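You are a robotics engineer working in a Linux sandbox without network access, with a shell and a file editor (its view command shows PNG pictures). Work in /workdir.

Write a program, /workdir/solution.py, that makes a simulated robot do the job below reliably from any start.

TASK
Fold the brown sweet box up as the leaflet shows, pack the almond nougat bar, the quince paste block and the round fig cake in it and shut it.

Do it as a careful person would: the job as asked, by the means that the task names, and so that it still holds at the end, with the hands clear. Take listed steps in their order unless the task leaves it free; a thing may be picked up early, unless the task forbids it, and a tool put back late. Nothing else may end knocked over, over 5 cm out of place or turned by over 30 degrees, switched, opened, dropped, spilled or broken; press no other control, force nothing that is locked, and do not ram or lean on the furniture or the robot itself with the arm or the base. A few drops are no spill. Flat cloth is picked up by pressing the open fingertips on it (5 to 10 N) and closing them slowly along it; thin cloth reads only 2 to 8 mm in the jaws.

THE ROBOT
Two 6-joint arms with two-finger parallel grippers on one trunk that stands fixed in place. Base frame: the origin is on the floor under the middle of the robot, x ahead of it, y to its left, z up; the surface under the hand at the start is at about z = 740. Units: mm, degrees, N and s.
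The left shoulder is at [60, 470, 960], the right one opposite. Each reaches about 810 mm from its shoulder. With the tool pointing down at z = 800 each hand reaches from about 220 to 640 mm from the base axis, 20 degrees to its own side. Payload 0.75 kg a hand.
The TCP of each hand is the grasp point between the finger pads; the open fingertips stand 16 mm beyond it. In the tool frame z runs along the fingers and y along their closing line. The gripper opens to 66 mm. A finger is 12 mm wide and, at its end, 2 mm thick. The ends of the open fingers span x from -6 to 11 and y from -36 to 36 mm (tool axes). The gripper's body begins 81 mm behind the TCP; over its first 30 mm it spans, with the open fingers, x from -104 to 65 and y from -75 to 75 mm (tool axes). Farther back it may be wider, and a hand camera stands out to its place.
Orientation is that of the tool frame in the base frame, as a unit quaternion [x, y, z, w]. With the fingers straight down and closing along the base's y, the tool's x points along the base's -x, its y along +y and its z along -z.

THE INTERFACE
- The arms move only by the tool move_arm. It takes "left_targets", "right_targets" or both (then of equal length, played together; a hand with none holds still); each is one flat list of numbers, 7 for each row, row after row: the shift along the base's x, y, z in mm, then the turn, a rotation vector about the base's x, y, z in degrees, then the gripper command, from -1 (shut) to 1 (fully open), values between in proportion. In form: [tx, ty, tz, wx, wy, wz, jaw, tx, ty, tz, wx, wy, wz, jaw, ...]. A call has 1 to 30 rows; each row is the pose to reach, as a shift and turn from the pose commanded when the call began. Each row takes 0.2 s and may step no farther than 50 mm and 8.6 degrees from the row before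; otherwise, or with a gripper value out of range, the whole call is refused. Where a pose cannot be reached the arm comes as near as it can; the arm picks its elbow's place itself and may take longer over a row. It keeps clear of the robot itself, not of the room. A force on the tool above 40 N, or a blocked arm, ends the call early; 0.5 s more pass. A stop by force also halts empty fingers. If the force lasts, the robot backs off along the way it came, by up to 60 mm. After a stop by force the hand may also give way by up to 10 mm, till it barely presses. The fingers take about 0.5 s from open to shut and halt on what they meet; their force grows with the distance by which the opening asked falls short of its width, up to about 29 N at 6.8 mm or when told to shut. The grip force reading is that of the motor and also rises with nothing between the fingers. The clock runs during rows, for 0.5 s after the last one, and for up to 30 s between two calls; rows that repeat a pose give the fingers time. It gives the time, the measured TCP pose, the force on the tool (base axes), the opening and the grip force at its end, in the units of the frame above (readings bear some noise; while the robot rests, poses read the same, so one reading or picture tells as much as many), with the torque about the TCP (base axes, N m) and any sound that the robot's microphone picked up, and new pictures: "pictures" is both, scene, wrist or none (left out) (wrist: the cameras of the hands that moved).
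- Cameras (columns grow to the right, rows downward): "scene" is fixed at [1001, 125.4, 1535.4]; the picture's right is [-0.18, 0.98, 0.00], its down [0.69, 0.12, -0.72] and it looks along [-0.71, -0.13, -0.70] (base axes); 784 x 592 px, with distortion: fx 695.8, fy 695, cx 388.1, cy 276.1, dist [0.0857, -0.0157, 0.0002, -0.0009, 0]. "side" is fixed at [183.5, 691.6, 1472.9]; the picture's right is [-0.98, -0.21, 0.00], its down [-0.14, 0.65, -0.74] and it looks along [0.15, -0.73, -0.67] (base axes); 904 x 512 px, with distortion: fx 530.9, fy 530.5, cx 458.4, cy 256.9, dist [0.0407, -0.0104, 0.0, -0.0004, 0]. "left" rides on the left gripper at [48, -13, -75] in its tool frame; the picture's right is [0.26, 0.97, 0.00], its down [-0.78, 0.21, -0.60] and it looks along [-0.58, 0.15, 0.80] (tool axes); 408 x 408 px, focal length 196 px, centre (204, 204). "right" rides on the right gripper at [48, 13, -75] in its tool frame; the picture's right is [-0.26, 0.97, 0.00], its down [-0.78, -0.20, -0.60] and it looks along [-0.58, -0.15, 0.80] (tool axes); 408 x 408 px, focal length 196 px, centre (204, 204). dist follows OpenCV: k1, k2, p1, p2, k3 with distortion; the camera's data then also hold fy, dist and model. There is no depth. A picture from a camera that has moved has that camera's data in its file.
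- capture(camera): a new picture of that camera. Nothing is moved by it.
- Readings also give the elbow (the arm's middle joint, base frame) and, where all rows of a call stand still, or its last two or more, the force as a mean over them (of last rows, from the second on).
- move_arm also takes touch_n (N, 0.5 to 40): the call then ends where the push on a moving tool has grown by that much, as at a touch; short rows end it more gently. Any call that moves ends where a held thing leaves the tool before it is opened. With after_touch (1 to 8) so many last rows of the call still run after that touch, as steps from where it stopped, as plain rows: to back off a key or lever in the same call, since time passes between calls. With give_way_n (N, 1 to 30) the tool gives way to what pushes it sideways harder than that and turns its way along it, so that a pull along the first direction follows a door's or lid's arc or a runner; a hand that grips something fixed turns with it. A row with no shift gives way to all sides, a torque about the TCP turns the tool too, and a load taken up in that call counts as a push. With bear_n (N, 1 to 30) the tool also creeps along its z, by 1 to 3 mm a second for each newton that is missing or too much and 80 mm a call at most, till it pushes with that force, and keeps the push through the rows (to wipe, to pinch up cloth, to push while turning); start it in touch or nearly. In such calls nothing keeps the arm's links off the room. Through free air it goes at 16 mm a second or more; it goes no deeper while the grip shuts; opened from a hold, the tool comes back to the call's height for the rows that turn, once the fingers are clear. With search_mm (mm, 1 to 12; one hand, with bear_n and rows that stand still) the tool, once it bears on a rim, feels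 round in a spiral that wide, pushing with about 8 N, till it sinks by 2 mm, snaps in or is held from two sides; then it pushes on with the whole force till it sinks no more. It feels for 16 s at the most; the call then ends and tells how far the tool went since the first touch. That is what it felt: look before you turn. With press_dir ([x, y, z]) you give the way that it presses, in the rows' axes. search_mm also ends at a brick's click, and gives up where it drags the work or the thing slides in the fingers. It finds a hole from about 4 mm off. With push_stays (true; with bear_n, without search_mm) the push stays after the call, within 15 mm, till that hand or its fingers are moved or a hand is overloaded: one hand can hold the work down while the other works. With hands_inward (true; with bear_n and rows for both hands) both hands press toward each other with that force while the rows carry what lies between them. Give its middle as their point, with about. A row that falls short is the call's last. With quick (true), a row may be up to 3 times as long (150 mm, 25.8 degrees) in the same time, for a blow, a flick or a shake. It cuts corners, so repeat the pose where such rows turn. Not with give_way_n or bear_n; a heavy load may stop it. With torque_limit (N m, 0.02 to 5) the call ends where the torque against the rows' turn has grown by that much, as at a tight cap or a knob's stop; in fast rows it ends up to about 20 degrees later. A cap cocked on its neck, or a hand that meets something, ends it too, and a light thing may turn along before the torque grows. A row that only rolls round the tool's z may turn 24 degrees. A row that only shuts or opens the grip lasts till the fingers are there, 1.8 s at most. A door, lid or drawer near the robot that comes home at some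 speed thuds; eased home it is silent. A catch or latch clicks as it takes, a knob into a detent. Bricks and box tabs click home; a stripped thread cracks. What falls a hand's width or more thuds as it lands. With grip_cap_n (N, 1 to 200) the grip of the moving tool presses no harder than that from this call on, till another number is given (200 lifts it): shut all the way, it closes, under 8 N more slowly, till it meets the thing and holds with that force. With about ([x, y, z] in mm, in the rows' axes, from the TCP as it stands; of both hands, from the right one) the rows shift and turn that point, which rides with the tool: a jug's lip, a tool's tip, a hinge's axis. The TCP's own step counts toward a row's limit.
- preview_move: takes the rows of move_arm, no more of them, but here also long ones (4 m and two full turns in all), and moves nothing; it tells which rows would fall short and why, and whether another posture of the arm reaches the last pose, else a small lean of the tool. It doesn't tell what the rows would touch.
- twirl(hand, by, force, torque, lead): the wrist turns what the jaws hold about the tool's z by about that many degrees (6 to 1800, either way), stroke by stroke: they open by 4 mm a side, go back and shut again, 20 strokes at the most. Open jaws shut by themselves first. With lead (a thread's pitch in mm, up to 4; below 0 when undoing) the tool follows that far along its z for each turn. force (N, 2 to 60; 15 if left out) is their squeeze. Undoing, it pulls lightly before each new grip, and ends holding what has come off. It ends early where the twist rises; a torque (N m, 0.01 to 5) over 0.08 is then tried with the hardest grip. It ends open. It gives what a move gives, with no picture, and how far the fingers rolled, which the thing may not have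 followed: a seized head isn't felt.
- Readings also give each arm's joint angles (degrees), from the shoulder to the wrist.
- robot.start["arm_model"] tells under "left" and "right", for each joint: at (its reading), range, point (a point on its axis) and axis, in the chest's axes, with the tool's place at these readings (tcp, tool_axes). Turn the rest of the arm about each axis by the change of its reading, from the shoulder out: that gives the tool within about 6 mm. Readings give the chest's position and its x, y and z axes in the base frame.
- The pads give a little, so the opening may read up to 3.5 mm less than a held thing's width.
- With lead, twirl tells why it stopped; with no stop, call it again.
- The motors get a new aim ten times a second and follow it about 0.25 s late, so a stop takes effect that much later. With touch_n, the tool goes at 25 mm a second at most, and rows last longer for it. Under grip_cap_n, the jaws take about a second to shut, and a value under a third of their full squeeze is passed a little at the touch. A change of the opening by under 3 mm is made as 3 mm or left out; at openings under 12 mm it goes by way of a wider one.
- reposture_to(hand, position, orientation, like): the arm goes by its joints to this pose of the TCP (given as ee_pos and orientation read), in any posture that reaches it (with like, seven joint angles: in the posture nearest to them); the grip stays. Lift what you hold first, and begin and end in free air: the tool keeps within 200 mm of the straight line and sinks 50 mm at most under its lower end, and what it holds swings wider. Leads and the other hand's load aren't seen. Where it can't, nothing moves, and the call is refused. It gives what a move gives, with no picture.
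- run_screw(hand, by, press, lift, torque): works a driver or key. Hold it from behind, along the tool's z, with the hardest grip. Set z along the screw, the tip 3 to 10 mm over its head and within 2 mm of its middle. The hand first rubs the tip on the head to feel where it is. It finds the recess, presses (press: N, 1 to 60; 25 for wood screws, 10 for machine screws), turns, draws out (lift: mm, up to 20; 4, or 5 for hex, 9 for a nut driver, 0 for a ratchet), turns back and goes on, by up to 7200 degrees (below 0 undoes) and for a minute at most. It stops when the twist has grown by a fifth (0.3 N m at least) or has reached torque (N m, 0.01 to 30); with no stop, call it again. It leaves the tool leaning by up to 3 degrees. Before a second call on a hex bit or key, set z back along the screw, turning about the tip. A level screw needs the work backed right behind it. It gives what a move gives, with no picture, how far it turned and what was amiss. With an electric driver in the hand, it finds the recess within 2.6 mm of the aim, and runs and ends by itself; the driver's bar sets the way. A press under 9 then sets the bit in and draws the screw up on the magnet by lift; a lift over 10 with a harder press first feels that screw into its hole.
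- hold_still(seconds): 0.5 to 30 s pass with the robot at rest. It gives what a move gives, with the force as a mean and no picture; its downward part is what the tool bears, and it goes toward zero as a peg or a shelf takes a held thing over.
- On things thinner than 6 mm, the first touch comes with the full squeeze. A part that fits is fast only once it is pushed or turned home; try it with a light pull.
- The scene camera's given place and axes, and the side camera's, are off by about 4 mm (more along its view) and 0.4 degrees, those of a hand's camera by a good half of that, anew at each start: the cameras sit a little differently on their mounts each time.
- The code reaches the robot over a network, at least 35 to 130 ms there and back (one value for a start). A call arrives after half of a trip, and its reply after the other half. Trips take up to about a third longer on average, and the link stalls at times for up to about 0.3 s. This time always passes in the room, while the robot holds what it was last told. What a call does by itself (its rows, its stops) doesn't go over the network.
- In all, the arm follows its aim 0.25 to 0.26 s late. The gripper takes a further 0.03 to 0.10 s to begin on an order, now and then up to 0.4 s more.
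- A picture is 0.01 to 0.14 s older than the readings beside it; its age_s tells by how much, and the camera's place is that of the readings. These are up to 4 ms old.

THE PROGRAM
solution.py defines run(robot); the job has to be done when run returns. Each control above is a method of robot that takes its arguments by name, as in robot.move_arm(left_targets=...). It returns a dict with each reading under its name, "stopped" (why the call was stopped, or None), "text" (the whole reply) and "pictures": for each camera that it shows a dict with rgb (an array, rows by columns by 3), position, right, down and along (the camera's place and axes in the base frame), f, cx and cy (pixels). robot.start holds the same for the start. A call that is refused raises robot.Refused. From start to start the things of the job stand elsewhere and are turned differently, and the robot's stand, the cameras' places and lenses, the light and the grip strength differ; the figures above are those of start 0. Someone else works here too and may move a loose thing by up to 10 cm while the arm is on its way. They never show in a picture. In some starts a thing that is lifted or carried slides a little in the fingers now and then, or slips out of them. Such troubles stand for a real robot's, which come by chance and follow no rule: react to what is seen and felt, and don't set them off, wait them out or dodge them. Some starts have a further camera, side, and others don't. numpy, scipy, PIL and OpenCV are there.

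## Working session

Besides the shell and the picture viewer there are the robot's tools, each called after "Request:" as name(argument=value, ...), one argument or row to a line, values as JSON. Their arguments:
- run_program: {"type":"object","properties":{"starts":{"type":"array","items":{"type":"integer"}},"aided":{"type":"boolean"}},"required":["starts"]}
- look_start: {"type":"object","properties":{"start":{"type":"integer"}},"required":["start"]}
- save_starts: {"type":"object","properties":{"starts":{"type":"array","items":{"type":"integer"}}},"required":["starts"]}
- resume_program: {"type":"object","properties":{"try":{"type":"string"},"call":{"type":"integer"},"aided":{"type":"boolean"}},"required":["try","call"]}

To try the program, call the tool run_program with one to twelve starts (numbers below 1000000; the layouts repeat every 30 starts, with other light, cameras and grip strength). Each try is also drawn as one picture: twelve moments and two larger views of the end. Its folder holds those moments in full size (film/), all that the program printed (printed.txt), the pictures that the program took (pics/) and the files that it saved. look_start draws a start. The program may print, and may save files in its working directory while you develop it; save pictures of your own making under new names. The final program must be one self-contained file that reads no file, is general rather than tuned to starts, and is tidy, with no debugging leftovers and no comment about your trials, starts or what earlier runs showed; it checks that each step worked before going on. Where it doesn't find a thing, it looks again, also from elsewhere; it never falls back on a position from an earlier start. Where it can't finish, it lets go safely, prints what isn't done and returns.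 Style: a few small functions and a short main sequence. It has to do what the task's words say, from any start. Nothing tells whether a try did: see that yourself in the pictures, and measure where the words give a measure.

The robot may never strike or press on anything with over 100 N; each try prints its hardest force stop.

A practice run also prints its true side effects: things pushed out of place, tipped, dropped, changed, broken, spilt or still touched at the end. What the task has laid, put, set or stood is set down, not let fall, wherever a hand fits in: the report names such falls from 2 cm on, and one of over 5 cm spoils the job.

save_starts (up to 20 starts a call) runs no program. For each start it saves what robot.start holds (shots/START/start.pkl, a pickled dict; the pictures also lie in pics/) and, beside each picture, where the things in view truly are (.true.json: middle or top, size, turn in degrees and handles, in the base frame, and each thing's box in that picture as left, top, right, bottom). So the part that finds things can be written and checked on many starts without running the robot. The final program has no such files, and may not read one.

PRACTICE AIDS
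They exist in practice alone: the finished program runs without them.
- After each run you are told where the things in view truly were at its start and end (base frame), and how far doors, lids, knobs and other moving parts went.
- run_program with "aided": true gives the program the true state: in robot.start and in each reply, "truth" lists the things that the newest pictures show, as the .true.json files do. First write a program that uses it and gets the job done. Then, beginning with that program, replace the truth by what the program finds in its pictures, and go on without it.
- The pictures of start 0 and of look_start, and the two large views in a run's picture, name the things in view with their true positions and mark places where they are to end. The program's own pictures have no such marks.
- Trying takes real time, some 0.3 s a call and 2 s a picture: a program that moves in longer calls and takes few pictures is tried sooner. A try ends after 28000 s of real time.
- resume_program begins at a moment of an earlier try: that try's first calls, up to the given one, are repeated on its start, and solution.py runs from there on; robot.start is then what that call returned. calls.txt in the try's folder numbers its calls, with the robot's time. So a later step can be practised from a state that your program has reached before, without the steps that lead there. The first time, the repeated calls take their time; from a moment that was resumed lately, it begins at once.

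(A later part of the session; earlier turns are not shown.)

```bash
cd /workdir && cat src/e_fold.py src/g_main.py
```

```text
# ------------------------------------------------------------------ folding
# Steps are planned in the box frame with X away from the robot; for a blank that lies the other
# way round they are mirrored and the hands swap their parts.

SET = 0.55  # the share of a bend that a crease keeps
MIDWAY = 388, 5, 0  # the box's x, y and yaw where both hands reach all of it


def facing(along, closing):
    return tool(0 * X, along, np.asarray(closing, float))[:3, :3]


def tilted(toward, degrees):
    """The turn that leans an upright tool's wrist toward a level direction."""
    return rot(np.cross(Z, toward), degrees)


class Job:
    """The rig, with the hand at the front wall and the hand at the lid."""

    def __init__(self, rig, table):
        self.rig, self.world, self.table = rig, rig.world, table
        self.sense = 1 if self.world.box[0, 0] > 0 else -1
        self.lidder, self.fronter = (rig.arms[hand] for hand in HANDS[::self.sense])

    def name(self, kind, side):
        return kind + ("R" if side * self.sense > 0 else "L")

    def aim(self, point, R, gap, force=(0, 0, 0), on=TIP, box=None):
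        """The aim that puts the tool's point `on` at a point of the box."""
        frame = (self.world.box if box is None else box) @ np.diag([self.sense, 1, 1, 1])
        T = frame @ pose(R, np.asarray(point, float) - R @ on) @ np.diag([1, self.sense, 1, 1])
        return Aim(T, gap, frame[:3, :3] @ np.asarray(force, float))

    def resting(self, arm, x, y, tilt=28, z=1.5, force=0.0, box=None):
        """The aim of open fingertips on the card, with the wrist leaning toward its own end of the blank."""
        back = Y if arm is self.lidder else -Y
        if box is not None:
            back = rot(Z, -np.degrees(np.arcsin(max(box[1, 0], 0)))) @ back
        R = tilted(back, tilt) @ facing(-Z, np.cross(Z, back))
        return self.aim([x, y, z], R, 50, -force * Z, TIP - 5.5 * X, box)

    def other(self, arm):
        return self.lidder if arm is self.fronter else self.fronter

    def confirm(self, *arms, **folds):
        """Look with these hands, and make sure that the box has stayed and that these folds are within their bounds."""
        if self.rig.look(*arms, shift=3, folds=folds) > 15 and not folds:
            raise Failed("the box has moved")
        for fold, (low, high) in folds.items():
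            if not low <= self.world.angles[fold] <= high:
                raise Failed(f"the {fold} fold stands at {self.world.angles[fold]:.0f} degrees")

    def hold(self, arm, *spot):
        """Press the card on the table with one hand."""
        self.rig.travel({arm: self.resting(arm, *spot, z=70)})
        self.confirm(arm)
        self.rig.move({arm: [self.resting(arm, *spot, z=12)]})
        self.rig.move({arm: [self.resting(arm, *spot), self.resting(arm, *spot, force=25)]}, speed=6)
        self.confirm()

    def work(self, arm, aims, **options):
        """Take one hand through its aims while the other, which holds the card down, leans against its push."""
        holder = self.other(arm)
        held = [Aim(holder.aim.T, holder.aim.gap, [*(-0.6 * aim.force[:2]), holder.aim.force[2]]) for aim in aims]
        return self.rig.move({arm: aims, holder: held}, **options)

    def slide(self, step, spots):
        """Drag the blank, with the hands pressing on it at these spots."""
        boxes = [nudged(self.world.box, step * share) for share in np.linspace(0, 1.15, 5)]
        paths = {}
        for arm, spot in spots.items():
            aims = [self.resting(arm, *spot, box=box) for box in boxes]
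            way = unit(apply(aims[-1].T, TIP) - apply(aims[0].T, TIP) + 1e-6)
            paths[arm] = [aims[0]] + [Aim(aim.T, aim.gap, 9 * (0.4 * way - Z)) for aim in aims] + [
                aims[-1], self.resting(arm, *spot, z=12, box=boxes[-1])]
        self.rig.travel({arm: self.resting(arm, *spot, z=12, box=boxes[0]) for arm, spot in spots.items()})
        self.rig.move(paths, speed=10)
        self.world.x[self.world.part["box"]] += step
        self.rig.look(*spots, shift=10)

    def place(self, x, y, yaw, front_spot=(0, -150), lid_spot=(0, 200, 20), slack=12):
        """Slide the blank till it lies at a place."""
        for tries in range(5):
            step = step_between(self.world.box, pose(rot(Z, 90 + (yaw - 90) * self.sense), [x, self.sense * y, 0])) * [1, 1, 0, 0, 0, 1]
            if np.linalg.norm(step * [1, 1, 0, 0, 0, 3]) < max(slack, 12 + 2 * tries):
                return
            self.slide(step, {self.fronter: front_spot, self.lidder: lid_spot})
        raise Failed("the blank does not slide")

    def pad(self, crease, out, beside, flip=1):
        """The aims of a finger pad behind a panel of the bottom, for each angle and radius of its swing."""
        closing, hinge = flip * np.cross(beside, Z), np.cross(out, Z)
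        corner = TIP + (closing @ out) * OPEN / 2 * Y + 6 * flip * X

        def at(angle, radius, push=0, lift=0, lean=13, roll=22, yaw=-3, above=0):
            R = rot(np.cross(beside, out), yaw) @ tilted(out, lean) @ tilted(beside, roll) @ facing(-Z, closing)
            panel = rot(hinge, angle)
            return self.aim(crease + panel @ (radius * out - CARD / 2 * Z) + above * Z, R, OPEN,
                            panel @ (lift * Z - push * out), corner)

        return at

    def swing(self, arm, fold, crease, out, width, beside, flip=1):
        """Get a finger pad under the edge of a flat panel.

        One corner of the fingertip lifts the edge by friction as the hand rolls about the other,
        which stays on the table. A twist then hands the edge over to the pad above that lower corner.
        """
        at = self.pad(crease, out, beside, flip)
        self.rig.travel({arm: at(0, width + 9, 0, 0, 7, -3, 12, 12)})
        self.work(arm, [at(0, width + off, push, -press, 7, -3, 12, 0.6)
                        for off, push, press in ((9, 0, 0), (8, 0, 4), (2, 5, 4), (1, 13, 4))]
                  + [at(0, width + 2, 13, -4, 7, 28, 12), at(0, width - 1, 13, -4, 13, 28, -6)], speed=4)
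        if self.world.angles[fold] < 15:
            self.feel_edge(arm)
        return at

    def arc(self, at, width, angles, grip, lean=13, roll=22, press=3):
        """The aims of a swing in which the fingertip creeps from the panel's edge to the radius `grip`."""
        return [at(angle, np.interp(angle, [10, 90], [width, grip]), np.interp(angle, [30, 60], [9, 0]),
                   np.interp(angle, [120, 154], [3, press]), np.interp(angle, [40, 85], [13, lean]),
                   np.interp(angle, [30, 80], [22, roll]), above=np.interp(angle, [30, 70], [-5, 0])) for angle in angles]

    def feel_edge(self, arm):
        """A finger that has lost the edge runs on ahead of its aim, for nothing takes its push."""
        ahead = (apply(arm.true, TIP) - apply(arm.aim.T, TIP)) @ unit(arm.aim.force * [1, 1, 0])
        if ahead > 7:
            raise Failed("the finger slipped off the edge")

    def crease(self, arm, fold, crease, out, width, beside, bend, flip=1, lean=13, roll=22, press=3):
        """Bend a flat panel well past upright and hold it there, so that it springs back to upright."""
        at = self.swing(arm, fold, np.array(crease, float), out, width, beside, flip)
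        self.work(arm, self.arc(at, width, np.linspace(12, 60, 5), width - 8, lean, roll), speed=6)
        self.work(arm, self.arc(at, width, np.linspace(75, bend, 7), width - 8, lean, roll, press), speed=8)
        self.rig.wait(5)
        self.rig.snap("bent", arm.hand)
        self.work(arm, [at(angle, width - 7, 0, 0, lean, roll) for angle in np.linspace(bend - 15, bend * 0.45, 5)], speed=12)
        self.world.expect(**{fold: (SET * bend, 6)})
        self.rig.go(arm, pose(p=60 * Z) @ arm.aim.T)
        self.confirm(arm, **{fold: (SET * bend - 12, 115)})

    def side_wall(self, side):
        if side > 0:
            outward = np.clip(340 - apply(self.world.box, 205 * Y)[0], 0, 90)
            self.place(max(355, self.table.edge(-70 * self.sense) + 75), -115, 0, lid_spot=(outward, 205, 15))
        else:
            self.place(max(420, self.table.edge(-80 * self.sense) + 165), 0, 10)
        self.hold(self.lidder, -40 * side, 45)
        self.world.expect(**{self.name(ear, side): (-21, 4) for ear in ("earF", "earB")})
        self.crease(self.fronter, self.name("side", side), [91.5 * side, -55, 0], side * X, 53, -Y, 154, press=14)

    def ear(self, arm, fold, side, end):
        """Take an ear loosely between the fingers and turn it round its crease, well past square."""
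        start, bend = max(self.world.angles[fold], -12), 157 if end > 0 else 142

        def at(angle, gap, above=0):
            turn, out = rot(Z, side * end * angle), np.interp(angle, [100, 140], [0, end > 0])
            return self.aim([side * 91.5, end * 93, 20 + 14 * out + above] + turn @ ((42 + 8 * out) * end * Y),
                            turn @ rot(Z, -90 * side * end) @ DOWN, gap)

        self.rig.travel({arm: at(start, 56)})
        self.work(arm, [at(start, 7)], rest=2)
        self.work(arm, [at(angle, 7) for angle in np.linspace(start + 15, bend, 9)])
        self.rig.wait(3)
        self.work(arm, [at(bend - 25, 10), at(85, 20), at(80, 40), at(80, 40, 65)])
        self.world.expect(**{fold: (SET * bend, 6)})

    def ears(self, end):
        arm, kind = (self.lidder, "earB") if end > 0 else (self.fronter, "earF")
        folds = {self.name(kind, side): side for side in (1, -1)}
        self.place(*MIDWAY, slack=18 if end > 0 else 12)
        self.rig.park(arm)
        self.hold(self.other(arm), *((0, -150, 15) if end > 0 else (0, 125, 20)))
        for fold, side in folds.items():
            if self.world.angles[fold] < 70:
                self.ear(arm, fold, side, end)
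        self.confirm(arm, **dict.fromkeys(folds, (70, 110)))

    def front_wall(self):
        self.place(*MIDWAY, (0, 20, 8), slack=24)
        self.hold(self.lidder, 5, 140, 22)
        at = self.swing(self.fronter, "front", -96.5 * Y, -Y, 112, X, -1)
        self.work(self.fronter, self.arc(at, 112, np.linspace(6, 104, 13), 92), speed=8)
        self.rig.wait(2)
        self.work(self.fronter, [at(70, 100), at(50, 104), at(35, 125), at(45, 150)], speed=12)
        self.world.expect(front=(47, 8), top=(2, 3), inner=(1, 3))
        self.confirm(self.fronter, front=(35, 75))

    def straighten(self, side):
        at = self.pad(np.array([91.5 * side, -55, 0]), side * X, -Y)
        self.rig.travel({self.fronter: at(60, 50, lean=9)}, 100)
        self.work(self.fronter, [at(75, 44, lean=9), at(94, 44, 0, 1.5), at(70, 46, lean=9)], speed=6)

    def inner_wall(self):
        """One finger rolls the inner wall over and down while the other backs the front wall; then they pinch both."""
        arm = self.fronter

        def at(y, z, lean, gap, push=(0, 0)):
            return self.aim([0, y, z], tilted(-Y, lean) @ DOWN, gap, (0, *push), TIP + gap / 2 * Y)

        if not self.lidder.aim.force.any():
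            self.place(*MIDWAY, (0, 20, 8), slack=24)
            self.hold(self.lidder, 5, 140, 22)
        for side in (1, -1):
            self.straighten(side)
        self.rig.travel({arm: at(-205, 62, 35, 54)}, 125)
        self.rig.look(arm)
        self.work(arm, [at(-150, 75, 35, 54), at(-120, 92, 35, 54), at(-99, 98, 35, 54, (3, 0)),
                        at(-78, 96, 35, 54, (3, -1)), at(-61, 86, 35, 54, (2, -2))], speed=6)
        self.work(arm, [at(-52, 72, 32, 56, (1, -3)), at(-49, 55, 25, 55, (0, -4)), at(-50, 38, 17, 51, (0, -4)),
                        at(-57, 22, 8, 43, (0, -4)), at(-66, 11, -3, 37, (0, -4)), at(-72, 8, -14, 39, (-3, -3)),
                        at(-72, 13, -14, 39, (-4, 1))], speed=4)
        heard = self.work(arm, [at(-76, 15, -14, 28), at(-82, 17, -14, 21), at(-88, 19, -13, 12), Aim(at(-88, 19, -8, 14).T, 0),
                                Aim(at(-88, 17, 0, 10).T, 0)], speed=1, rest=1)
        heard += self.work(arm, [Aim(at(-88, 17, 0, 10).T, 0)], rest=4, grip_cap_n=7)
        heard += self.work(arm, [Aim(at(-88, 6, 0, 10).T, 0, -10 * Z)], speed=2, rest=2)
        self.rig.snap("down", arm.hand)
        self.work(arm, [at(-73, 9, 0, 40)], rest=3, grip_cap_n=200)
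        self.work(arm, [at(-73, 90, 0, 40)])
        if "click" not in heard:
            raise Failed("the tabs did not click")
        self.world.expect(front=(90, 0.5), top=(81, 1), inner=(98, 1), earFL=(90, 0.5), earFR=(90, 0.5), sideL=(88.5, 0.5), sideR=(88.5, 0.5))

    def back_wall(self):
        """Scoop the lid up between the fingers, draw the back wall upright by it, and lay it down again."""
        arm, hinge = self.lidder, 96.5 * Y

        def at(angle, radius, lean, gap, pull=0, finger=1):
            return self.aim(hinge + rot(X, angle) @ [0, radius, -finger * CARD / 2], tilted(Y, lean) @ DOWN, gap,
                            rot(X, angle) @ (pull * Y), TIP + finger * gap / 2 * Y)

        self.place(*MIDWAY, (0, -20, 20), slack=26)
        self.rig.park(arm)
        self.hold(self.fronter, 0, 20, 25)
        pad = self.swing(arm, "back", hinge, Y, 280, X, -1)
        self.work(arm, [pad(0, 277, 9, -2, 32, 16), pad(0, 270, 4, -1, 48, 4), at(2, 250, 50, OPEN)], speed=4)
        self.work(arm, [at(18, 240, 50, OPEN), at(30, 222, 50, 36), at(32, 205, 50, 16)], speed=16)
        self.work(arm, [at(32, 205, 50, 0)], rest=6, grip_cap_n=11)
        self.work(arm, [at(angle, 216, 94 - angle, 0, 9) for angle in np.linspace(40, 100, 7)], speed=11, batch=1)
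        self.rig.snap("back", "scene")
        self.work(arm, [at(99, 216, -5, 14)], rest=3, grip_cap_n=200)
        self.work(arm, [at(angle, 216, 90 - angle, 14) for angle in np.linspace(85, 40, 5)], speed=16)
        self.work(arm, [at(angle, 228, lean, OPEN, finger=-1) for angle, lean in ((35, 45), (20, 20), (0.5, -3))], speed=16)
        self.rig.travel({arm: self.resting(arm, 0, 380, 10, z=110)})
        self.world.expect(back=(1, 1), lid=(3, 2), flap=(2, 4))

    def hold_lid(self, side):
        if side > 0:
            self.place(max(360, self.table.edge(0) + 65), -140, 0, (0, -20, 20), (0, 250, 10))
        else:
            self.place(max(400, self.table.edge(70 * self.sense) + 112), -235, -10, (0, 170), (0, 330, 20))
        self.rig.travel({self.lidder: self.resting(self.lidder, 0, 380, 10, z=110)})
        self.hold(self.fronter, -20 * side, 187)

    def wing(self, side):
        self.hold_lid(side)
        self.crease(self.lidder, self.name("wing", side), [87 * side, 280, 0], side * X, 44.5, Y,
                    *((168, -1, 25, 22) if side > 0 else (164, -1, 22, 18)))

    def flap(self):
        if not self.fronter.aim.force.any():
            self.hold_lid(-1)
        self.crease(self.lidder, "flap", [0, 332.5, 0], Y, 44, -X, 122, 1, 32, 8)

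    def poke(self, arm, point, lean, gap=0, force=(0, 0, 0), finger=1):
        """The aim of a hand that leans toward its own end of the box, with its lower fingertip at a point."""
        back = Y if arm is self.lidder else -Y
        return self.aim(point, tilted(back, lean) @ DOWN, gap, force, TIP + finger * gap / 2 * back)

    def fence(self, y, z, tilt=40, force=(0, 0, 0)):
        """The aim of the front hand with both fingertips side by side at a place on the box's middle line."""
        return self.aim([0, y, z], tilted(-Y, tilt) @ facing(-Z, X), OPEN, force, TIP + 5.5 * X)

    def lift_lid(self):
        arm = self.lidder

        def at(angle, radius, lean, push=0):
            return self.poke(arm, 96.5 * Y + rot(X, angle) @ (radius * Y), lean, 0, -push * Y)

        self.rig.travel({arm: at(18, 280, 44), self.fronter: self.fence(-130, 90)})
        self.confirm(arm, self.fronter)
        self.rig.travel({arm: at(3, 256, 44), self.fronter: self.fence(-116, 42)})
        self.rig.move({arm: [at(0.3, 246, 45)], self.fronter: [self.fence(-98.5, 42)]}, speed=5)
        self.rig.move({arm: [at(0.2, 233, 45, 2)]}, speed=4)
        self.rig.move({arm: [at(4, 230, 54, 2), at(9, 223, 63, 1), at(14, 210, 70)]}, speed=5)
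        self.rig.move({arm: [at(20, 195, 70), at(36, 185, 70), at(54, 172, 70)]}, speed=12)
        self.rig.move({arm: [self.poke(arm, outside("lid", 57, back=back, lid=lid), 66, gap, finger=-1) for back, lid, gap in (
            (44, 18, 0), (50, 20, OPEN), (63, 25, OPEN), (76, 31, OPEN), (86, 36, OPEN))]}, speed=6)
        self.world.expect(back=(90, 1), lid=(24, 5))
        self.confirm(lid=(10, 45))

    def shut(self):
        H, F = self.lidder, self.fronter

        def roll(opening, clamp=0, gap=OPEN):
            return self.poke(H, [0, 98.5, 40], opening + 11.5, gap, -clamp * Y)

        def on_flap(opening, flap, off=0):
            return self.fence(*outside("flap", 24, off, back=90, lid=88 - opening, flap=flap)[1:], 50, (flap - 60) / 18 * Y)

        self.lift_lid()
        fence = self.fence(-98.5, 42, force=4 * Y)
        self.rig.move({H: [roll(a, 4) for a in np.linspace(52, 24, 8)] + [roll(24)], F: [fence] * 8 + [Aim(fence.T, OPEN)]})
        self.rig.snap("24", F.hand)
        self.rig.move({F: [self.fence(-130, 70), self.fence(-125, 115, 50), on_flap(24, 60, 10)]}, speed=12)
        self.rig.move({F: [on_flap(24, a) for a in np.linspace(65, 106, 5)]}, speed=3)
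        self.rig.snap("flap", F.hand)
        steps = np.linspace(22, 9, 7)
        self.rig.move({F: [on_flap(a, 106) for a in steps], H: [roll(a) for a in steps]}, speed=4)
        self.rig.snap("in", F.hand)
        self.rig.move({F: [self.fence(-108, 70, 45), self.fence(-108, 115, 25), self.fence(-72, 110, 15)]}, speed=10)
        self.rig.move({F: [self.fence(-72, 58, 15), self.fence(-72, 57, 15, -5 * Z)], H: [roll(3)] * 2}, speed=4)
        self.rig.wait(3)
        self.rig.snap("pressed", F.hand)
        self.rig.move({F: [self.fence(-72, 66, 15), self.fence(-87, 66, 0), self.fence(-87, 55, 0), self.fence(-87, 54, 0, -18 * Z)]}, speed=4)
        self.rig.wait(4)
        self.rig.snap("top", F.hand)
        self.rig.move({H: [self.poke(H, [0, 112, 60], 20, OPEN)]}, speed=5)
        self.rig.park()
        self.world.expect(back=(89, 1), lid=(90, 2), flap=(87, 1))
        self.confirm(lid=(85, 100))
        self.rig.snap("end", *self.rig.fixed)


# ------------------------------------------------------------------ the job


def steps(rig, packer):
    """The job's steps in their order: what each does, its function and its arguments."""
    yield "finding the blank", rig.find_blank
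    yield "finding the sweets", packer.survey
    for sweet in packer.sweets:
        yield f"setting the {sweet.name} aside", packer.set_aside, sweet
    job = Job(rig, packer.table)
    yield "raising the far side wall", job.side_wall, 1
    yield "raising the near side wall", job.side_wall, -1
    yield "turning in the front ears", job.ears, -1
    yield "turning in the back ears", job.ears, 1
    yield "raising the front wall", job.front_wall
    yield "rolling in the inner wall", job.inner_wall
    yield "raising the back wall", job.back_wall
    yield "folding the far wing", job.wing, 1
    yield "folding the near wing", job.wing, -1
    yield "folding the flap", job.flap
    yield "bringing the box between the hands", job.place, 362, 0, 0, (0, -20, 20), (0, 260, 20)
    for sweet in packer.sweets:
        yield f"packing the {sweet.name}", packer.pack, sweet
    yield "shutting the lid", job.shut


def attempt(rig, what, step, *arguments):
    """Do a step, clearing the hands and looking anew after each failure; tells whether it got done."""
    for tries in range(4):
        try:
            if tries:
                rig.look(shift=5, folds=FOLDS)
            step(*arguments)
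            return True
        except (Failed, rig.robot.Refused) as trouble:
            print(f"While {what}: {trouble}.")
            rig.withdraw()
    return False


def run(robot):
    rig = Rig(robot)
    for what, *step in steps(rig, Packer(rig)):
        if not attempt(rig, what, *step):
            print(f"Not done: {what}, and all that comes after it.")
            return
    print("The box is folded, packed and shut.")
```

```bash
cd /workdir && cat src/c_vision.py
```

```text
# ------------------------------------------------------------------ seeing


def camera_pose(picture):
    axes = np.array([picture["right"], picture["down"], picture["along"]]).T
    return pose(Rotation.from_matrix(axes).as_matrix(), picture["position"])


def project(picture, camera, points):
    q = (points - camera[:3, 3]) @ camera[:3, :3]
    depth = np.maximum(q[..., 2], 5)
    x, y = q[..., 0] / depth, q[..., 1] / depth
    if "dist" in picture:
        k1, k2, p1, p2, k3 = picture["dist"]
        r = np.minimum(x * x + y * y, 1.5)
        bend = 1 + k1 * r + k2 * r * r + k3 * r ** 3
        x, y = (x * bend + 2 * p1 * x * y + p2 * (r + 2 * x * x),
                y * bend + p1 * (r + 2 * y * y) + 2 * p2 * x * y)
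    return np.stack([picture["f"] * x + picture["cx"],
                     picture.get("fy", picture["f"]) * y + picture["cy"]], -1)


def first_hit(frames, eye, points):
    """How far along each ray (0 at the eye, 1 at the point) card is first met, and which panel."""
    reach, which = np.full(len(points), np.inf), np.full(len(points), -1)
    for index, name in enumerate(NAMES):
        back = inv(frames[name])
        e, d = apply(back, eye), (points - eye) @ back[:3, :3].T
        t = (np.sign(e[2]) * CARD / 2 - e[2]) / (d[:, 2] + 1e-9)
        hit = (t > 0) & (t < reach) & in_polygon(PANELS[name][3], e + t[:, None] * d)
        reach[hit], which[hit] = t[hit], index
    return reach, which


def shadow(parts, eye, half, mm):
    """A map of the level plane round the origin, marking what convex parts hide of it from an eye."""
    hidden = np.zeros((2 * half + 1,) * 2, np.float32)
    for part in parts:
        rays = part - eye
        flat = (eye - rays * eye[2] / np.minimum(rays[:, 2:], -10))[:, 1::-1] / mm + half
        cv2.fillConvexPoly(hidden, cv2.convexHull(np.int32(np.round(16 * flat))), 1, shift=4)
    return hidden


UNKNOWN, GREEN, BROWN, WHITE, ORANGE, PURPLE = range(6)
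CARD_LIKES = np.float32([0, -1, 1, -0.5, 0, -1])


def colour_classes(red, yellow, value):
    """The colour of each pixel, from the logarithms of red over green and of green over blue."""
    cast = np.median([*yellow[(red < -0.17) & (value > 60)][::20], 0.12])  # as the green table shows it
    pale = 0.025 + 0.6 * np.clip(cast, 0.03, 0.25)
    reddish = (red > 0.08) & (yellow > 0) & ((yellow < 1.25 * red) | (red > 0.27))
    rules = {
        UNKNOWN: value < 40,
        GREEN: (red < -0.04) & (yellow > -0.05) & (yellow - red > 0.13),
        PURPLE: (red > 0.05) & (yellow < -0.15),
        WHITE: (yellow > -0.09) & (yellow < pale) & (red < pale + 0.06) & (value > 140),
        ORANGE: reddish & (value + 200 * red > 200) | (yellow > pale) & (value + 100 * red > 256),
        BROWN: (yellow > 0.8 * pale) & (yellow > red) & (red > 0.01),
    }
    return np.select(list(rules.values()), list(rules)).astype(np.uint8)


class View:
    """One picture, with the arm's joint readings if its camera rides on a hand."""

    def __init__(self, name, picture, q=None):
        self.name, self.picture, self.q = name, picture, q
        self.read = camera_pose(picture)
        rgb = picture["rgb"].astype(np.float32)
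        red, green, blue = np.moveaxis(np.log(rgb + 12), 2, 0)
        self.channels = red - green, green - blue, np.log(rgb.mean(2) + 10), rgb.max(2)
        self.colours = colour_classes(*(cv2.GaussianBlur(self.channels[k], (0, 0), 0.7) for k in (0, 1, 3)))

    def profiles(self, uv, normal, offsets):
        along = np.c_[-normal[:, 1], normal[:, 0]][:, None]
        line = uv[:, None] + offsets[:, None] * normal[:, None]
        lines = np.array([line + k * along for k in (-1.5, 0, 1.5)])
        return [map_coordinates(c, [lines[..., 1], lines[..., 0]], order=1, mode="nearest").mean(0)
                for c in self.channels]


def visible_marks(view, camera, frames, angles):
    """The marks that should show: their rows, places, pixels and outward normals in the picture."""
    eye, kind, panel = camera[:3, 3], MARKS[:, 4], MARKS[:, 5].astype(int)
    F = np.array([frames[name] for name in NAMES])[panel]
    points = np.einsum("nij,nj->ni", F[:, :3, :2], MARKS[:, :2]) + F[:, :3, 3]
    outward, face = np.einsum("nij,nj->ni", F[:, :3, :2], MARKS[:, 2:4]), F[:, :3, 2]
    facing = np.sign(((eye - points) * face).sum(1))
    rim_shows = (kind == CUT) & (((eye - points) * outward).sum(1) > 0)
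    points = points + face * (CARD / 2 * np.where(rim_shows, -facing, facing))[:, None]
    distance = np.linalg.norm(points - eye, axis=1)
    across = np.cross(np.cross(face, outward), points - eye)
    across *= (np.sign((across * outward).sum(1)) / (np.linalg.norm(across, axis=1) + 1e-9))[:, None]
    uv = project(view.picture, camera, points)
    normal = project(view.picture, camera, points + np.cross(face, outward)) - uv
    normal = np.c_[normal[:, 1], -normal[:, 0]] / (np.linalg.norm(normal, axis=1)[:, None] + 1e-9)
    normal *= np.sign(((project(view.picture, camera, points + across) - uv) * normal).sum(1))[:, None]
    size = np.array(view.channels[0].shape[::-1])
    shown = ((points - eye) @ camera[:3, 2] > 20) & (uv > 3).all(1) & (uv < size - 4).all(1)
    reach, which = first_hit(frames, eye, points)
    shown &= (reach > 1 - 4 / distance) | (which == panel)
    pixel = (distance / view.picture["f"])[:, None]
    beyond = [first_hit(frames, eye, points + across * np.maximum(k * pixel, k))[1] for k in (2.5, 5)]
    bent = np.abs([0] + [angles[name] for name in FOLDS])[panel] > 8
    shown &= np.where(kind == CUT, (beyond[0] < 0) & (beyond[1] < 0), (facing > 0) & ~bent)
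    return MARKS[shown], points[shown], uv[shown], normal[shown]


def find_marks(view, kind, uv, normal, span):
    """Search along each normal for its mark; gives which were found, and where."""
    offsets = np.arange(-span - 6, span + 6.1, 0.5)
    red, _, light, value = view.profiles(uv, normal, offsets)
    lit = minimum_filter1d(value, 13) > 55
    cut = -gaussian_filter1d(red, 2.5, order=1) * 6.3 / 0.06 * lit
    cut *= np.roll(red, 6, 1) > -0.03
    flanks = np.minimum(np.roll(red, 12, 1), np.roll(red, -12, 1)) > -0.02
    slit = gaussian_filter1d(light, 2.5, order=2) * 80 * flanks
    crease = gaussian_filter1d(light, 5, order=2) * 2400
    crease *= (minimum_filter1d(red, 25) > -0.02) & (minimum_filter1d(value, 25) > 70)
    score = np.choose(kind.astype(int)[:, None], [cut, slit, crease])[:, 12:-12]
    offsets = offsets[12:-12]
    best = (np.minimum(score, 4 + score / 20) * np.exp(-0.5 * (offsets / span) ** 2)).argmax(1)
    inner, rows = np.clip(best, 1, len(offsets) - 2), np.arange(len(best))
    a, b, c = (score[rows, inner + k] for k in (-1, 0, 1))
    shift = offsets[inner] + np.clip(0.25 * (a - c) / (a - 2 * b + c - 1e-9), -1, 1)
    return (b > 1) & (best == inner), uv + shift[:, None] * normal


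class World:
    """What is known of the box, the arms' joint errors and the cameras' mounts, with its spread."""

    SPREADS = {
        "box": [30, 30, 0.3, 0.05, 0.05, 8], "folds": [0.05] * len(FOLDS),
        "left joints": [1.5, 1.2, 1.5, 3, 3, 3.5], "right joints": [1.5, 1.2, 1.5, 3, 3, 3.5],
        "left foot": [1.5] * 3 + [0.2] * 3, "right foot": [1.5] * 3 + [0.2] * 3,
        "left": [2, 2, 2, 0.3, 0.3, 0.3], "right": [2, 2, 2, 0.3, 0.3, 0.3],
        "scene": [5, 5, 5, 0.4, 0.4, 0.4], "side": [5, 5, 5, 0.4, 0.4, 0.4],
        "left play": [0.7] * 3 + [0.15] * 3, "right play": [0.7] * 3 + [0.15] * 3,
    }

    def __init__(self, chains):
        self.chains = chains
        ends = np.cumsum([len(s) for s in self.SPREADS.values()])
        self.part = {k: np.arange(e - len(s), e) for (k, s), e in zip(self.SPREADS.items(), ends)}
        self.x = np.zeros(ends[-1])
        self.cov = np.diag(np.concatenate(list(self.SPREADS.values())) ** 2)

    def __getitem__(self, key):
        return self.x[self.part[key]]

    def reset(self, index, value, spread):
        self.x[index] = value
        self.cov[index, :] = self.cov[:, index] = 0
        self.cov[index, index] = np.square(spread)

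    def expect(self, **folds):
        """Give folds a new guess, each as (angle, spread)."""
        for name, (angle, spread) in folds.items():
            self.reset(self.part["folds"][FOLDS.index(name)], angle, spread)

    def loosen(self, shift, turn):
        index = self.part["box"][[0, 1, 5]]
        self.cov[index, index] += np.square([shift, shift, turn])

    @property
    def box(self):
        x = self["box"]
        return pose(from_rotvec([x[3], x[4], 0]) @ rot(Z, x[5]), x[:3])

    @property
    def angles(self):
        return dict(zip(FOLDS, self["folds"]))

    @property
    def frames(self):
        return panel_frames(self.box, self.angles)

    def correction(self, hand, q):
        """The map from where a hand is read to where it is."""
        chain = self.chains[hand]
        return self.foot(hand) @ chain.fk(q + self[hand + " joints"]) @ inv(chain.fk(q))

    def foot(self, hand):
        """How the arm as a whole stands off its nominal place."""
        shoulder = pose(p=self.chains[hand].points[1])
        return nudged(shoulder, self[hand + " foot"]) @ inv(shoulder)

    def camera(self, view):
        mount = self[view.name]
        camera = view.read @ pose(from_rotvec(mount[3:]), mount[:3])
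        if view.q is None:
            return camera
        return nudged(self.correction(view.name, view.q) @ camera, self[view.name + " play"])

    def slopes(self, view, camera, frames, points, panel, normal):
        """How each point's distance from its mark in the picture changes with the state."""
        uv = project(view.picture, camera, points)
        g = np.array([((project(view.picture, camera, points + 0.1 * a) - uv) * normal).sum(1) * 10
                      for a in (X, Y, Z)]).T

        def turning(point, axes):
            return np.radians(np.cross(points - point, g) @ np.transpose(axes))

        J = np.zeros((len(points), len(self.x)))
        J[:, self.part["box"]] = np.c_[g, turning(self["box"][:3], np.eye(3))]
        for k, name in enumerate(FOLDS):
            F, (_, point, axis, _) = frames[name], PANELS[name]
            J[:, self.part["folds"][k]] = turning(apply(F, point), F[:3, :3] @ axis) * CARRIES[panel, k]
        J[:, self.part[view.name]] = -np.c_[g @ camera[:3, :3], turning(camera[:3, 3], camera[:3, :3].T)]
        if view.q is not None:
            J[:, self.part[view.name + " play"]] = -np.c_[g, turning(camera[:3, 3], np.eye(3))]
            _, pivots, axes = self.chains[view.name].links(view.q + self[view.name + " joints"])
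            J[:, self.part[view.name + " foot"]] = -np.c_[g, turning(pivots[1], np.eye(3))]
            J[:, self.part[view.name + " joints"]] = -np.array(list(map(turning, pivots, axes))).T
        return J, uv

    def observe(self, views, rounds=7):
        """Fit the state to these pictures, narrowing the search round by round."""
        for hand in HANDS:
            self.reset(self.part[hand + " play"], 0, self.SPREADS[hand + " play"])
        prior, known, spread = self.x.copy(), np.linalg.inv(self.cov), self.cov
        for step in range(rounds):
            found, frames = [], self.frames
            for view in views:
                camera = self.camera(view)
                marks, points, uv, normal = visible_marks(view, camera, frames, self.angles)
                panel = marks[:, 5].astype(int)
                J, _ = self.slopes(view, camera, frames, points, panel, normal)
                doubt = np.sqrt(np.einsum("ni,ij,nj->n", J, spread, J))
                span = np.clip(2.2 * doubt * 0.62 ** step, 2.5, 40)
                usable = span < np.array([99, 20, 9])[marks[:, 4].astype(int)]
                seen, where = np.zeros(len(span), bool), uv.copy()
                for low, high in ((0, 3), (3, 5), (5, 9), (9, 16), (16, 26), (26, 40)):
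                    pick = usable & (span > low) & (span <= high)
                    if pick.any():
                        seen[pick], where[pick] = find_marks(view, marks[pick, 4], uv[pick], normal[pick], high)
                miss = ((uv - where) * normal).sum(1)
                found.append((J[seen], miss[seen], span[seen], marks[seen]))
                view.tally = marks, seen & (np.abs(miss) < 1.5), uv, where
            J, miss, span, marks = (np.concatenate(part) for part in zip(*found))
            move = np.zeros(len(self.x))
            for _ in range(6):
                weight = np.where(marks[:, 4] == CREASE, 0.3, 1) / (0.45 * span) ** 2
                weight /= 1 + ((miss + J @ move) / (0.25 * span)) ** 2
                H = known + J.T @ (J * weight[:, None])
                move = -np.linalg.solve(H, J.T @ (weight * miss) + known @ (self.x - prior))
            self.x += move
        self.cov = np.linalg.inv(H)

    def overhead(self, view, middle, reach, mm):
        """The colours that a view shows on a level square round a point; rows go along x, columns along y."""
        steps = np.arange(-(reach // mm), reach // mm + 1) * mm
        grid = middle + np.stack(np.meshgrid(steps, steps, [0], indexing="ij"), -1)[:, :, 0]
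        uv = project(view.picture, self.camera(view), grid).astype(np.float32)
        return cv2.remap(view.colours, np.clip(uv, -9, 9999), None, cv2.INTER_NEAREST)

    def match(self, views, parts, likes, middle, reach, yaws, mm):
        """Where near a point a thing's outline fits best: its place, its yaw, and the fit in the best view (1 at most).

        The thing is made of convex parts, and `likes` tells how much each colour speaks for it.
        A view that shows bare table at a place speaks against that place.
        """
        size = np.linalg.norm(np.vstack(parts), axis=1).max()
        rim, half = int((8 + size / 16) / mm), int((1.15 * size + 30) / mm)
        colours = [self.overhead(view, middle, reach + half * mm, mm) for view in views]
        bare = np.array([cv2.GaussianBlur(np.float32(c == GREEN), (0, 0), 6 / mm)[half:-half, half:-half] for c in colours])
        eyes, best = [self.camera(view)[:3, 3] - middle for view in views], (-np.inf,)
        for yaw in yaws:
            fits = []
            for eye, evidence in zip(eyes, np.float32(likes)[colours]):
                inside = shadow([part @ rot(Z, yaw).T for part in parts], eye, half, mm)
                around = cv2.dilate(inside, cv2.getStructuringElement(cv2.MORPH_ELLIPSE, (2 * rim + 1,) * 2)) - inside
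                shape = inside / inside.sum() - around / max(around.sum(), 1)
                fits.append(cv2.matchTemplate(evidence, shape / 2, cv2.TM_CCORR))
            total = cv2.GaussianBlur(sum(fit * fit * fit for fit in fits), (0, 0), 1) - (bare > 0.7).sum(0)
            cell = np.unravel_index(total.argmax(), total.shape)
            if total[cell] > best[0]:
                best = total[cell], middle + [*(np.array(cell) - reach // mm) * mm, 0], yaw, max(fit[cell] for fit in fits)
        return best[1:]

    def gauge(self, views, folds):
        """Set each of these folds to the angle at which the box's outline fits the pictures best."""
        middle, angles = apply(self.box, 80 * Y), np.arange(-30, 131, 2.5)
        maps = [(CARD_LIKES[self.overhead(view, middle, 500, 2)], self.camera(view)[:3, 3] - middle) for view in views]

        def support(fold, angle):
            parts = [part - middle for part in outlines(panel_frames(self.box, self.angles | {fold: angle}))]
            return sum((evidence * shadow(parts, eye, 250, 2)).sum() for evidence, eye in maps) - abs(angle - self.angles[fold])

        for fold in folds:
            self.expect(**{fold: (max(angles, key=lambda angle: support(fold, angle)), 3)})

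    def locate_box(self, views, reach, turn):
        """Search round the box's last place, and move it there if it has clearly left; gives the fit."""
        parts = outlines(panel_frames(np.eye(4), self.angles))
        middle = (np.vstack(parts).max(0) + np.vstack(parts).min(0)) / 2 * Y
        was, heading = apply(self.box, middle), self["box"][5]
        place, yaw, fit = self.match(views, [part - middle for part in parts], CARD_LIKES, was, reach,
                                     heading + np.arange(-turn, turn + 1, 3), 6)
        if fit > 0.4 and (np.linalg.norm(place - was) > 10 or abs(yaw - heading) > 4):
            x, y, _ = place - rot(Z, yaw) @ middle
            self.x[self.part["box"][[0, 1, 5]]] = x, y, yaw
            self.loosen(8, 2.5)
        return fit


class Sweet:
    """A sweet's shape and colours, and where it was last seen."""

    def __init__(self, name, size, likes, grip, spot):
        self.name, self.likes, self.grip, self.spot = name, likes, grip, np.array([*spot, 0])
        self.length, self.width, self.height = size
        self.round = self.length == self.width
        outline = [rot(Z, a)[:2, 0] for a in range(0, 360, 20)] if self.round else both_sides([(1, -1), (1, 1)])
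        self.corners = np.array([(x, y, z) for x, y in outline for z in (-1, 1)]) * size / 2
        self.radius = np.linalg.norm(self.corners[0, :2])
        self.middle, self.yaw = None, 0

    @property
    def pose(self):
        return pose(rot(Z, self.yaw), self.middle)

    def search(self, world, views, near, reach):
        """Its likeliest middle and yaw near a place, and how well it fits there."""
        middle, yaw = np.array([*near[:2], TABLE + self.height / 2]), 0
        for span, turns, mm in ((reach, np.arange(0, 180, 15), 5), (16, np.arange(-15, 16, 2.5), 1)):
            middle, yaw, fit = world.match(views, [self.corners], self.likes, middle, span, [0] if self.round else yaw + turns, mm)
        return middle, yaw, fit


class Tabletop:
    """A map of where the table is and of what stands on it, apart from the blank and the sweets."""

    MIDDLE, REACH, MM = np.array([450, 0, TABLE]), 800, 4

    def __init__(self, world, views, sweets):
        green = np.any([world.overhead(view, self.MIDDLE, self.REACH, self.MM) == GREEN for view in views], 0)
        green = cv2.morphologyEx(np.uint8(green), cv2.MORPH_CLOSE, np.ones((3, 3)))
        loose = np.zeros_like(green)
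        for shape in outlines(world.frames) + [apply(sweet.pose, sweet.corners) for sweet in sweets]:
            cv2.fillConvexPoly(loose, cv2.convexHull(np.int32(np.c_[self.cells(shape)[::-1]])), 1)
        loose = cv2.dilate(loose, np.ones((17, 17)))
        green = cv2.morphologyEx(green, cv2.MORPH_OPEN, np.ones((5, 5)))
        pieces = cv2.connectedComponents(green | loose)[1]
        green &= pieces == pieces[self.cells(world["box"])]
        self.top = cv2.fillConvexPoly(np.zeros_like(green), cv2.convexHull(cv2.findNonZero(green)), 1)
        free = self.top & (green | loose)
        self.room, self.depth = (cv2.distanceTransform(part, cv2.DIST_L2, 5) * self.MM for part in (free, self.top - free))

    def cells(self, points):
        offset = np.asarray(points)[..., :2] - self.MIDDLE[:2] + self.REACH
        return tuple(np.round(np.clip(offset, 0, 2 * self.REACH) / self.MM).astype(int).T)

    def edge(self, y):
        """The x at which the table begins."""
        return self.MIDDLE[0] - self.REACH + self.MM * self.top[:, self.cells([0, y])[1]].argmax()
```

```bash
cd /workdir && cat src/f_pack.py && cat dev/build.py dev/smoke.py dev/ed.py dev/e.sh
```

```text
# ------------------------------------------------------------------ the sweets

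BODY = np.array([(x, side * y, z) for side in (1, -1) for x, y, z in (
    (-36, 76, -76), (22, 76, -76), (-110, 22, -88), (-110, 22, -135), (60, 23, -72), (-33, 62, -42), (28, 62, -42))])
STAND = 210, 858  # the gripper's body keeps beyond this x or above this z
BACK = pose(p=-70 * Z)  # from a grip to where the hand's camera shows all of the sweet
VIEWPOINTS = [(400, 260, 1000, 90), (400, 330, 1000, -90), (380, 400, 1020, 0), (340, 150, 1040, 30)]


class Packer:
    """Finds the sweets and moves them."""

    def __init__(self, rig):
        self.rig, self.world, self.table = rig, rig.world, None
        self.sweets = [
            Sweet("round fig cake", (54, 54, 22), [0, -1, -1, 0.3, -1, 1.5], 4, (-28, 47)),
            Sweet("quince paste block", (75, 48, 22), [0, -1, -1, 0, 1, -1], 5.5, (-30, -33)),
            Sweet("almond nougat bar", (115, 42, 20), [0, -1, -1, 1, -1, -1], 5.5, (34, 0)),
        ]

    def overlook(self, x, y, z, turn):
        """New pictures from all cameras, with the hands high over their halves of the table."""
        arms = self.rig.arms.values()
        self.rig.travel({arm: Aim(pose(rot(Z, arm.side * turn) @ DOWN, [x, arm.side * y, z]), OPEN) for arm in arms})
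        return self.rig.views(*arms)

    def spot(self, sweet, views):
        """Search the whole table for a sweet; tells whether it was found."""
        middle, yaw, fit = sweet.search(self.world, views, Tabletop.MIDDLE, 720)
        if fit > 0.6:
            sweet.middle, sweet.yaw = middle, yaw
        return fit > 0.6

    def seek(self, sweet):
        if not any(self.spot(sweet, self.overlook(*viewpoint)) for viewpoint in VIEWPOINTS[::-1]):
            raise Failed(f"the {sweet.name} is not to be seen")

    def survey(self):
        views = [view for viewpoint in VIEWPOINTS[:3] for view in self.overlook(*viewpoint)]
        for sweet in self.sweets:
            if not self.spot(sweet, views):
                self.seek(sweet)
        self.table = Tabletop(self.world, [view for view in views if view.name in HANDS], self.sweets)

    def reaches(self, arm, T):
        body = apply(T, BODY)
        if ((body[:, 0] < STAND[0]) & (body[:, 2] < STAND[1])).any() or body[:, 2].min() < TABLE + 12:
            return False
        postures = map(arm.posture, (T, pose(p=75 * Z) @ T, raised(T @ BACK, 85)))
        return all(q is not None and arm.chain.margin(q) > 3 and q[4] > 12 for q in postures)

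    def grasp(self, sweet, ends):
        """The hand, and its most upright poses that take a sweet from where it lies to one of these ends."""
        turns = [(turn, 0) for turn in range(0, 360, 30)] if sweet.round else product((0, 180), (0, 20, -20))
        options = []
        for (turn, askew), lean, tilt, off in product(turns, range(-45, 46, 15), (0, 10, -10), (0,) if sweet.round else (0, 14, -14)):
            R = rot(Y, lean) @ rot(X, tilt) @ DOWN
            grip = pose(R, [off, 0, 1.5 + 0.4 * abs(tilt)] - R @ (TIP - 7 * Z))
            start = sweet.pose @ pose(rot(Z, turn + askew))
            for end in ends(start):
                body = np.vstack([apply(T @ grip, BODY) for T in (start, end)])
                clash = max(0, (self.table.depth[self.table.cells(body)] - 0.15 * (body[:, 2] - TABLE)).max())
                cost = abs(lean) + 2.5 * abs(tilt) + 2 * abs(askew) + 2 * abs(off) + 3 * clash - 2 * start[:3, 0] @ end[:3, 0]
                options.append((cost, start @ grip, end @ grip))
        arm = self.rig.arms["left" if sweet.middle[1] > 0 else "right"]
        for _, start, end in sorted(options, key=lambda option: option[0]):
            if self.reaches(arm, start) and self.reaches(arm, end):
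                return arm, start, end
        raise Failed(f"the {sweet.name} is out of reach")

    def take(self, sweet, ends):
        """Hover over a sweet till it is seen right under the hand, and grip it; gives the hand and its end pose."""
        for _ in range(5):
            arm, start, _ = self.grasp(sweet, ends)
            self.rig.travel({arm: Aim(start @ BACK, OPEN)})
            was = sweet.middle
            sweet.middle, sweet.yaw, fit = sweet.search(self.world, [self.rig.view(arm.hand)], was, 120)
            if fit < 0.5:
                self.seek(sweet)
            elif np.linalg.norm(sweet.middle - was) < 15:
                arm, start, end = self.grasp(sweet, ends)
                self.rig.travel({arm: Aim(pose(p=30 * Z) @ start, OPEN)}, 70)
                self.rig.go(arm, start, speed=8)
                self.rig.go(arm, start, 0, rest=9, grip_cap_n=sweet.grip)
                if abs(arm.width - sweet.width + 2) < 7:
                    return arm, end
                self.rig.go(arm, start, OPEN, rest=3)
        raise Failed(f"the {sweet.name} could not be gripped")

    def bring(self, arm, end, height):
        """Lift what a hand holds and take it over its end pose, keeping it low till it nears the box."""
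        low = pose(p=28 * Z) @ arm.aim.T
        self.rig.go(arm, low, speed=8)
        way = [pose(p=share * (end - low)[:3, 3] * [1, 1, 0]) @ low for share in np.linspace(0, 1, 20)]
        card = cv2.convexHull(np.float32(np.vstack(outlines(self.world.frames))[:, :2]))
        clear = takewhile(lambda T: cv2.pointPolygonTest(card, T[:2, 3].tolist(), True) < -85 and self.reaches(arm, T), way)
        self.rig.travel({arm: Aim([low, *clear][-1], 0)}, 0)
        self.rig.travel({arm: Aim(raised(end, height), 0)}, height)

    def set_down(self, arm, sweet, end):
        self.rig.go(arm, pose(p=22 * Z) @ end)
        self.rig.go(arm, pose(p=-Z) @ end, speed=6, rest=1)
        if arm.width < sweet.width - 9:
            raise Failed(f"the {sweet.name} slipped out")
        self.rig.go(arm, arm.aim.T, min(sweet.width + 12, OPEN), rest=3)
        self.rig.go(arm, pose(p=70 * Z) @ end, speed=12, grip_cap_n=200)
        self.rig.go(arm, arm.aim.T, OPEN, rest=1)
        sweet.middle, sweet.yaw, fit = sweet.search(self.world, [self.rig.view(arm.hand)], end[:3, 3], 60)

    def carry(self, sweet, ends, into_box=False):
        """Move a sweet; if that goes wrong while it is still held, put it back."""
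        arm, end = self.take(sweet, ends)
        start, box = arm.aim.T, self.world.box
        try:
            self.bring(arm, end, 72 if into_box else 33)
            if into_box and self.rig.look() > 6:
                end = self.world.box @ inv(box) @ end
                self.rig.travel({arm: Aim(raised(end, 72), 0)}, 72)
            self.set_down(arm, sweet, end)
        except Failed:
            self.rig.wait(1.5)
            sweet.middle = np.array([*arm.true[:2, 3], sweet.middle[2]])
            if abs(arm.width - sweet.width + 2) < 7:
                self.rig.travel({arm: Aim(pose(p=22 * Z) @ start, 0)}, 72)
                self.set_down(arm, sweet, start)
            raise

    def set_aside(self, sweet):
        """Move a sweet out of the strip in which the blank is worked, to where it is easy to reach."""
        def spare(points):
            x, y = points[..., 0], points[..., 1]
            lidward = y * np.sign(self.world.box[0, 0])
            apart = np.max([-365 - lidward, lidward - 425, x - 570, np.minimum(x - 480, lidward - 340)], 0) - sweet.radius
            return np.min([apart, 560 - np.hypot(x - 60, np.abs(y) - 470), x - 265], 0)

        if spare(sweet.middle) > -10:
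            return
        points = np.stack(np.meshgrid(range(200, 700, 10), range(-700, 700, 10), sweet.middle[2:]), -1).reshape(-1, 3)
        points = points[points[:, 1] * sweet.middle[1] > 0]
        room = np.min([spare(points), self.table.room[self.table.cells(points)] - sweet.radius - 20] + [
            np.linalg.norm(points - other.middle, axis=1) - other.radius - sweet.radius - 15
            for other in self.sweets if other is not sweet], 0)
        goal = points[np.argmax(10 * np.minimum(room, 10) - np.linalg.norm(points - sweet.middle, axis=1))]
        self.carry(sweet, lambda start: [pose(rot(Z, turn) @ start[:3, :3], goal) for turn in (0, 60, -60)])

    def berth(self, sweet):
        """The pose in the box that a sweet is to have."""
        box = self.world.box
        turn = rot(Z, self.world["box"][5] + (0 if box[0, 0] > 0 else 180))
        return pose(turn @ rot(Z, 90), apply(box, [0, 3, (CARD + sweet.height) / 2]) + turn @ sweet.spot)

    def pack(self, sweet):
        self.rig.park()
        self.rig.look()
        self.carry(sweet, lambda start: [self.berth(sweet) @ pose(rot(Z, turn)) for turn in (0, 180)], into_box=True)
        if np.linalg.norm(sweet.middle - self.berth(sweet)[:3, 3]) > 14:
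            raise Failed(f"the {sweet.name} is not in its place")


import glob,re,sys
s=''.join(open(f).read().rstrip('\n')+'\n\n\n' for f in sorted(glob.glob('/workdir/src/[a-y]_*.py')))
s=''.join(l for l in s.splitlines(True) if 'rig.snap(' not in l and 'view.tally' not in l).rstrip('\n')+'\n'
open('/workdir/'+(sys.argv[1] if len(sys.argv)>1 else 'solution.py'),'w').write(s); print(s.count('\n'),'lines')
"""runs /workdir/solution.py on a fake robot (ideal arms, start pictures) for N calls"""
import sys,os,pickle,copy; sys.path.insert(0,'/workdir/dev')
from lib import *
class Done(BaseException): pass
class Fake:
    class Refused(Exception): pass
    def __init__(s,i,N):
        s.start=pickle.load(open(f'/workdir/shots/{i}/start.pkl','rb')); s.ch={h:Chain(s.start,h) for h in HANDS}; s.q={h:np.array(s.start[h+'_joint angles'])[Chain.JOINTS] for h in HANDS}; s.w={h:66 for h in HANDS}; s.n=0; s.N=N; s.cap=200
    def reply(s):
        s.n+=1
        if s.n>s.N: raise Done
        r={k:v for k,v in s.start.items() if k!='pictures'}; r.update(stopped=None,text='heard: click, click',time_s=s.n)
        for h in HANDS:
            T=s.ch[h].fk(s.q[h]); r[h+'_ee_pos']=T[:3,3]; r[h+'_orientation']=Rotation.from_matrix(T[:3,:3]).as_quat(); r[h+'_joint angles']=np.insert(s.q[h],2,0); r[h+'_grip_width']=s.w[h]
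        return r
    def move_arm(s,left_targets=None,right_targets=None,grip_cap_n=None):
        s.cap=grip_cap_n or s.cap
        for h,t in zip(HANDS,(left_targets,right_targets)):
            if t:
                R=np.reshape(t,(-1,7)); T0=s.ch[h].fk(s.q[h]); P=T0; assert 0<len(R)<=30
                for r in R:
                    T=nudged(T0,r[:6]); d=step_between(P,T); assert np.linalg.norm(d[:3])<50 and np.linalg.norm(d[3:])<8.6; P=T
                    q=s.ch[h].ik(T,s.q[h]); s.q[h]=s.q[h] if q is None else q
                s.w[h]=max((r[6]+1)*33,46*(s.cap<6))
        return s.reply()
    def reposture_to(s,hand,position,orientation,like=None):
        json.dumps([position,orientation,like]); s.q[hand]=s.ch[hand].ik(pose(Rotation.from_quat(orientation).as_matrix(),position),np.array(like)[Chain.JOINTS]); return s.reply()
    def hold_still(s,seconds): return s.reply()
    def capture(s,camera): return dict(s.reply(),pictures={camera:s.start['pictures'][camera]})
os.makedirs('/tmp/smoke',exist_ok=True); os.chdir('/tmp/smoke'); ns={}; exec(compile(open('/workdir/solution.py').read(),'solution.py','exec'),ns)
f=Fake(int(sys.argv[2]) if len(sys.argv)>2 else 2,int(sys.argv[1]) if len(sys.argv)>1 else 70)
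try: ns['run'](f); print('returned after',f.n)
except Done: print('smoke ok',f.n)
class Ed:
    def __init__(s,p): s.p='/workdir/'+p; s.s=open(s.p).read()
    def __enter__(s): return s
    def __exit__(s,t,*a):
        if t is None: open(s.p,'w').write(s.s)
    def rep(s,a,b):
        assert s.s.count(a)>=1,a
        s.s=s.s.replace(a,b)
    def between(s,a,b,t):
        i=s.s.index(a); j=s.s.index(b,i+1) if b else len(s.s); s.s=s.s[:i]+t+s.s[j:]
#!/bin/bash
# usage: e.sh run_dir_glob [pattern] [width]
for d in /workdir/runs/$1*; do echo "== $d"; grep -E "${2:-STEP|LOOK|SNAP|FIND|Error|Fail|reach|heard|stop}" $d/log.txt | sed "s/'//g; s/\.0,/,/g; s/ w=[0-9]*\]/]/; s/  */ /g" | cut -c1-${3:-200}; done
```

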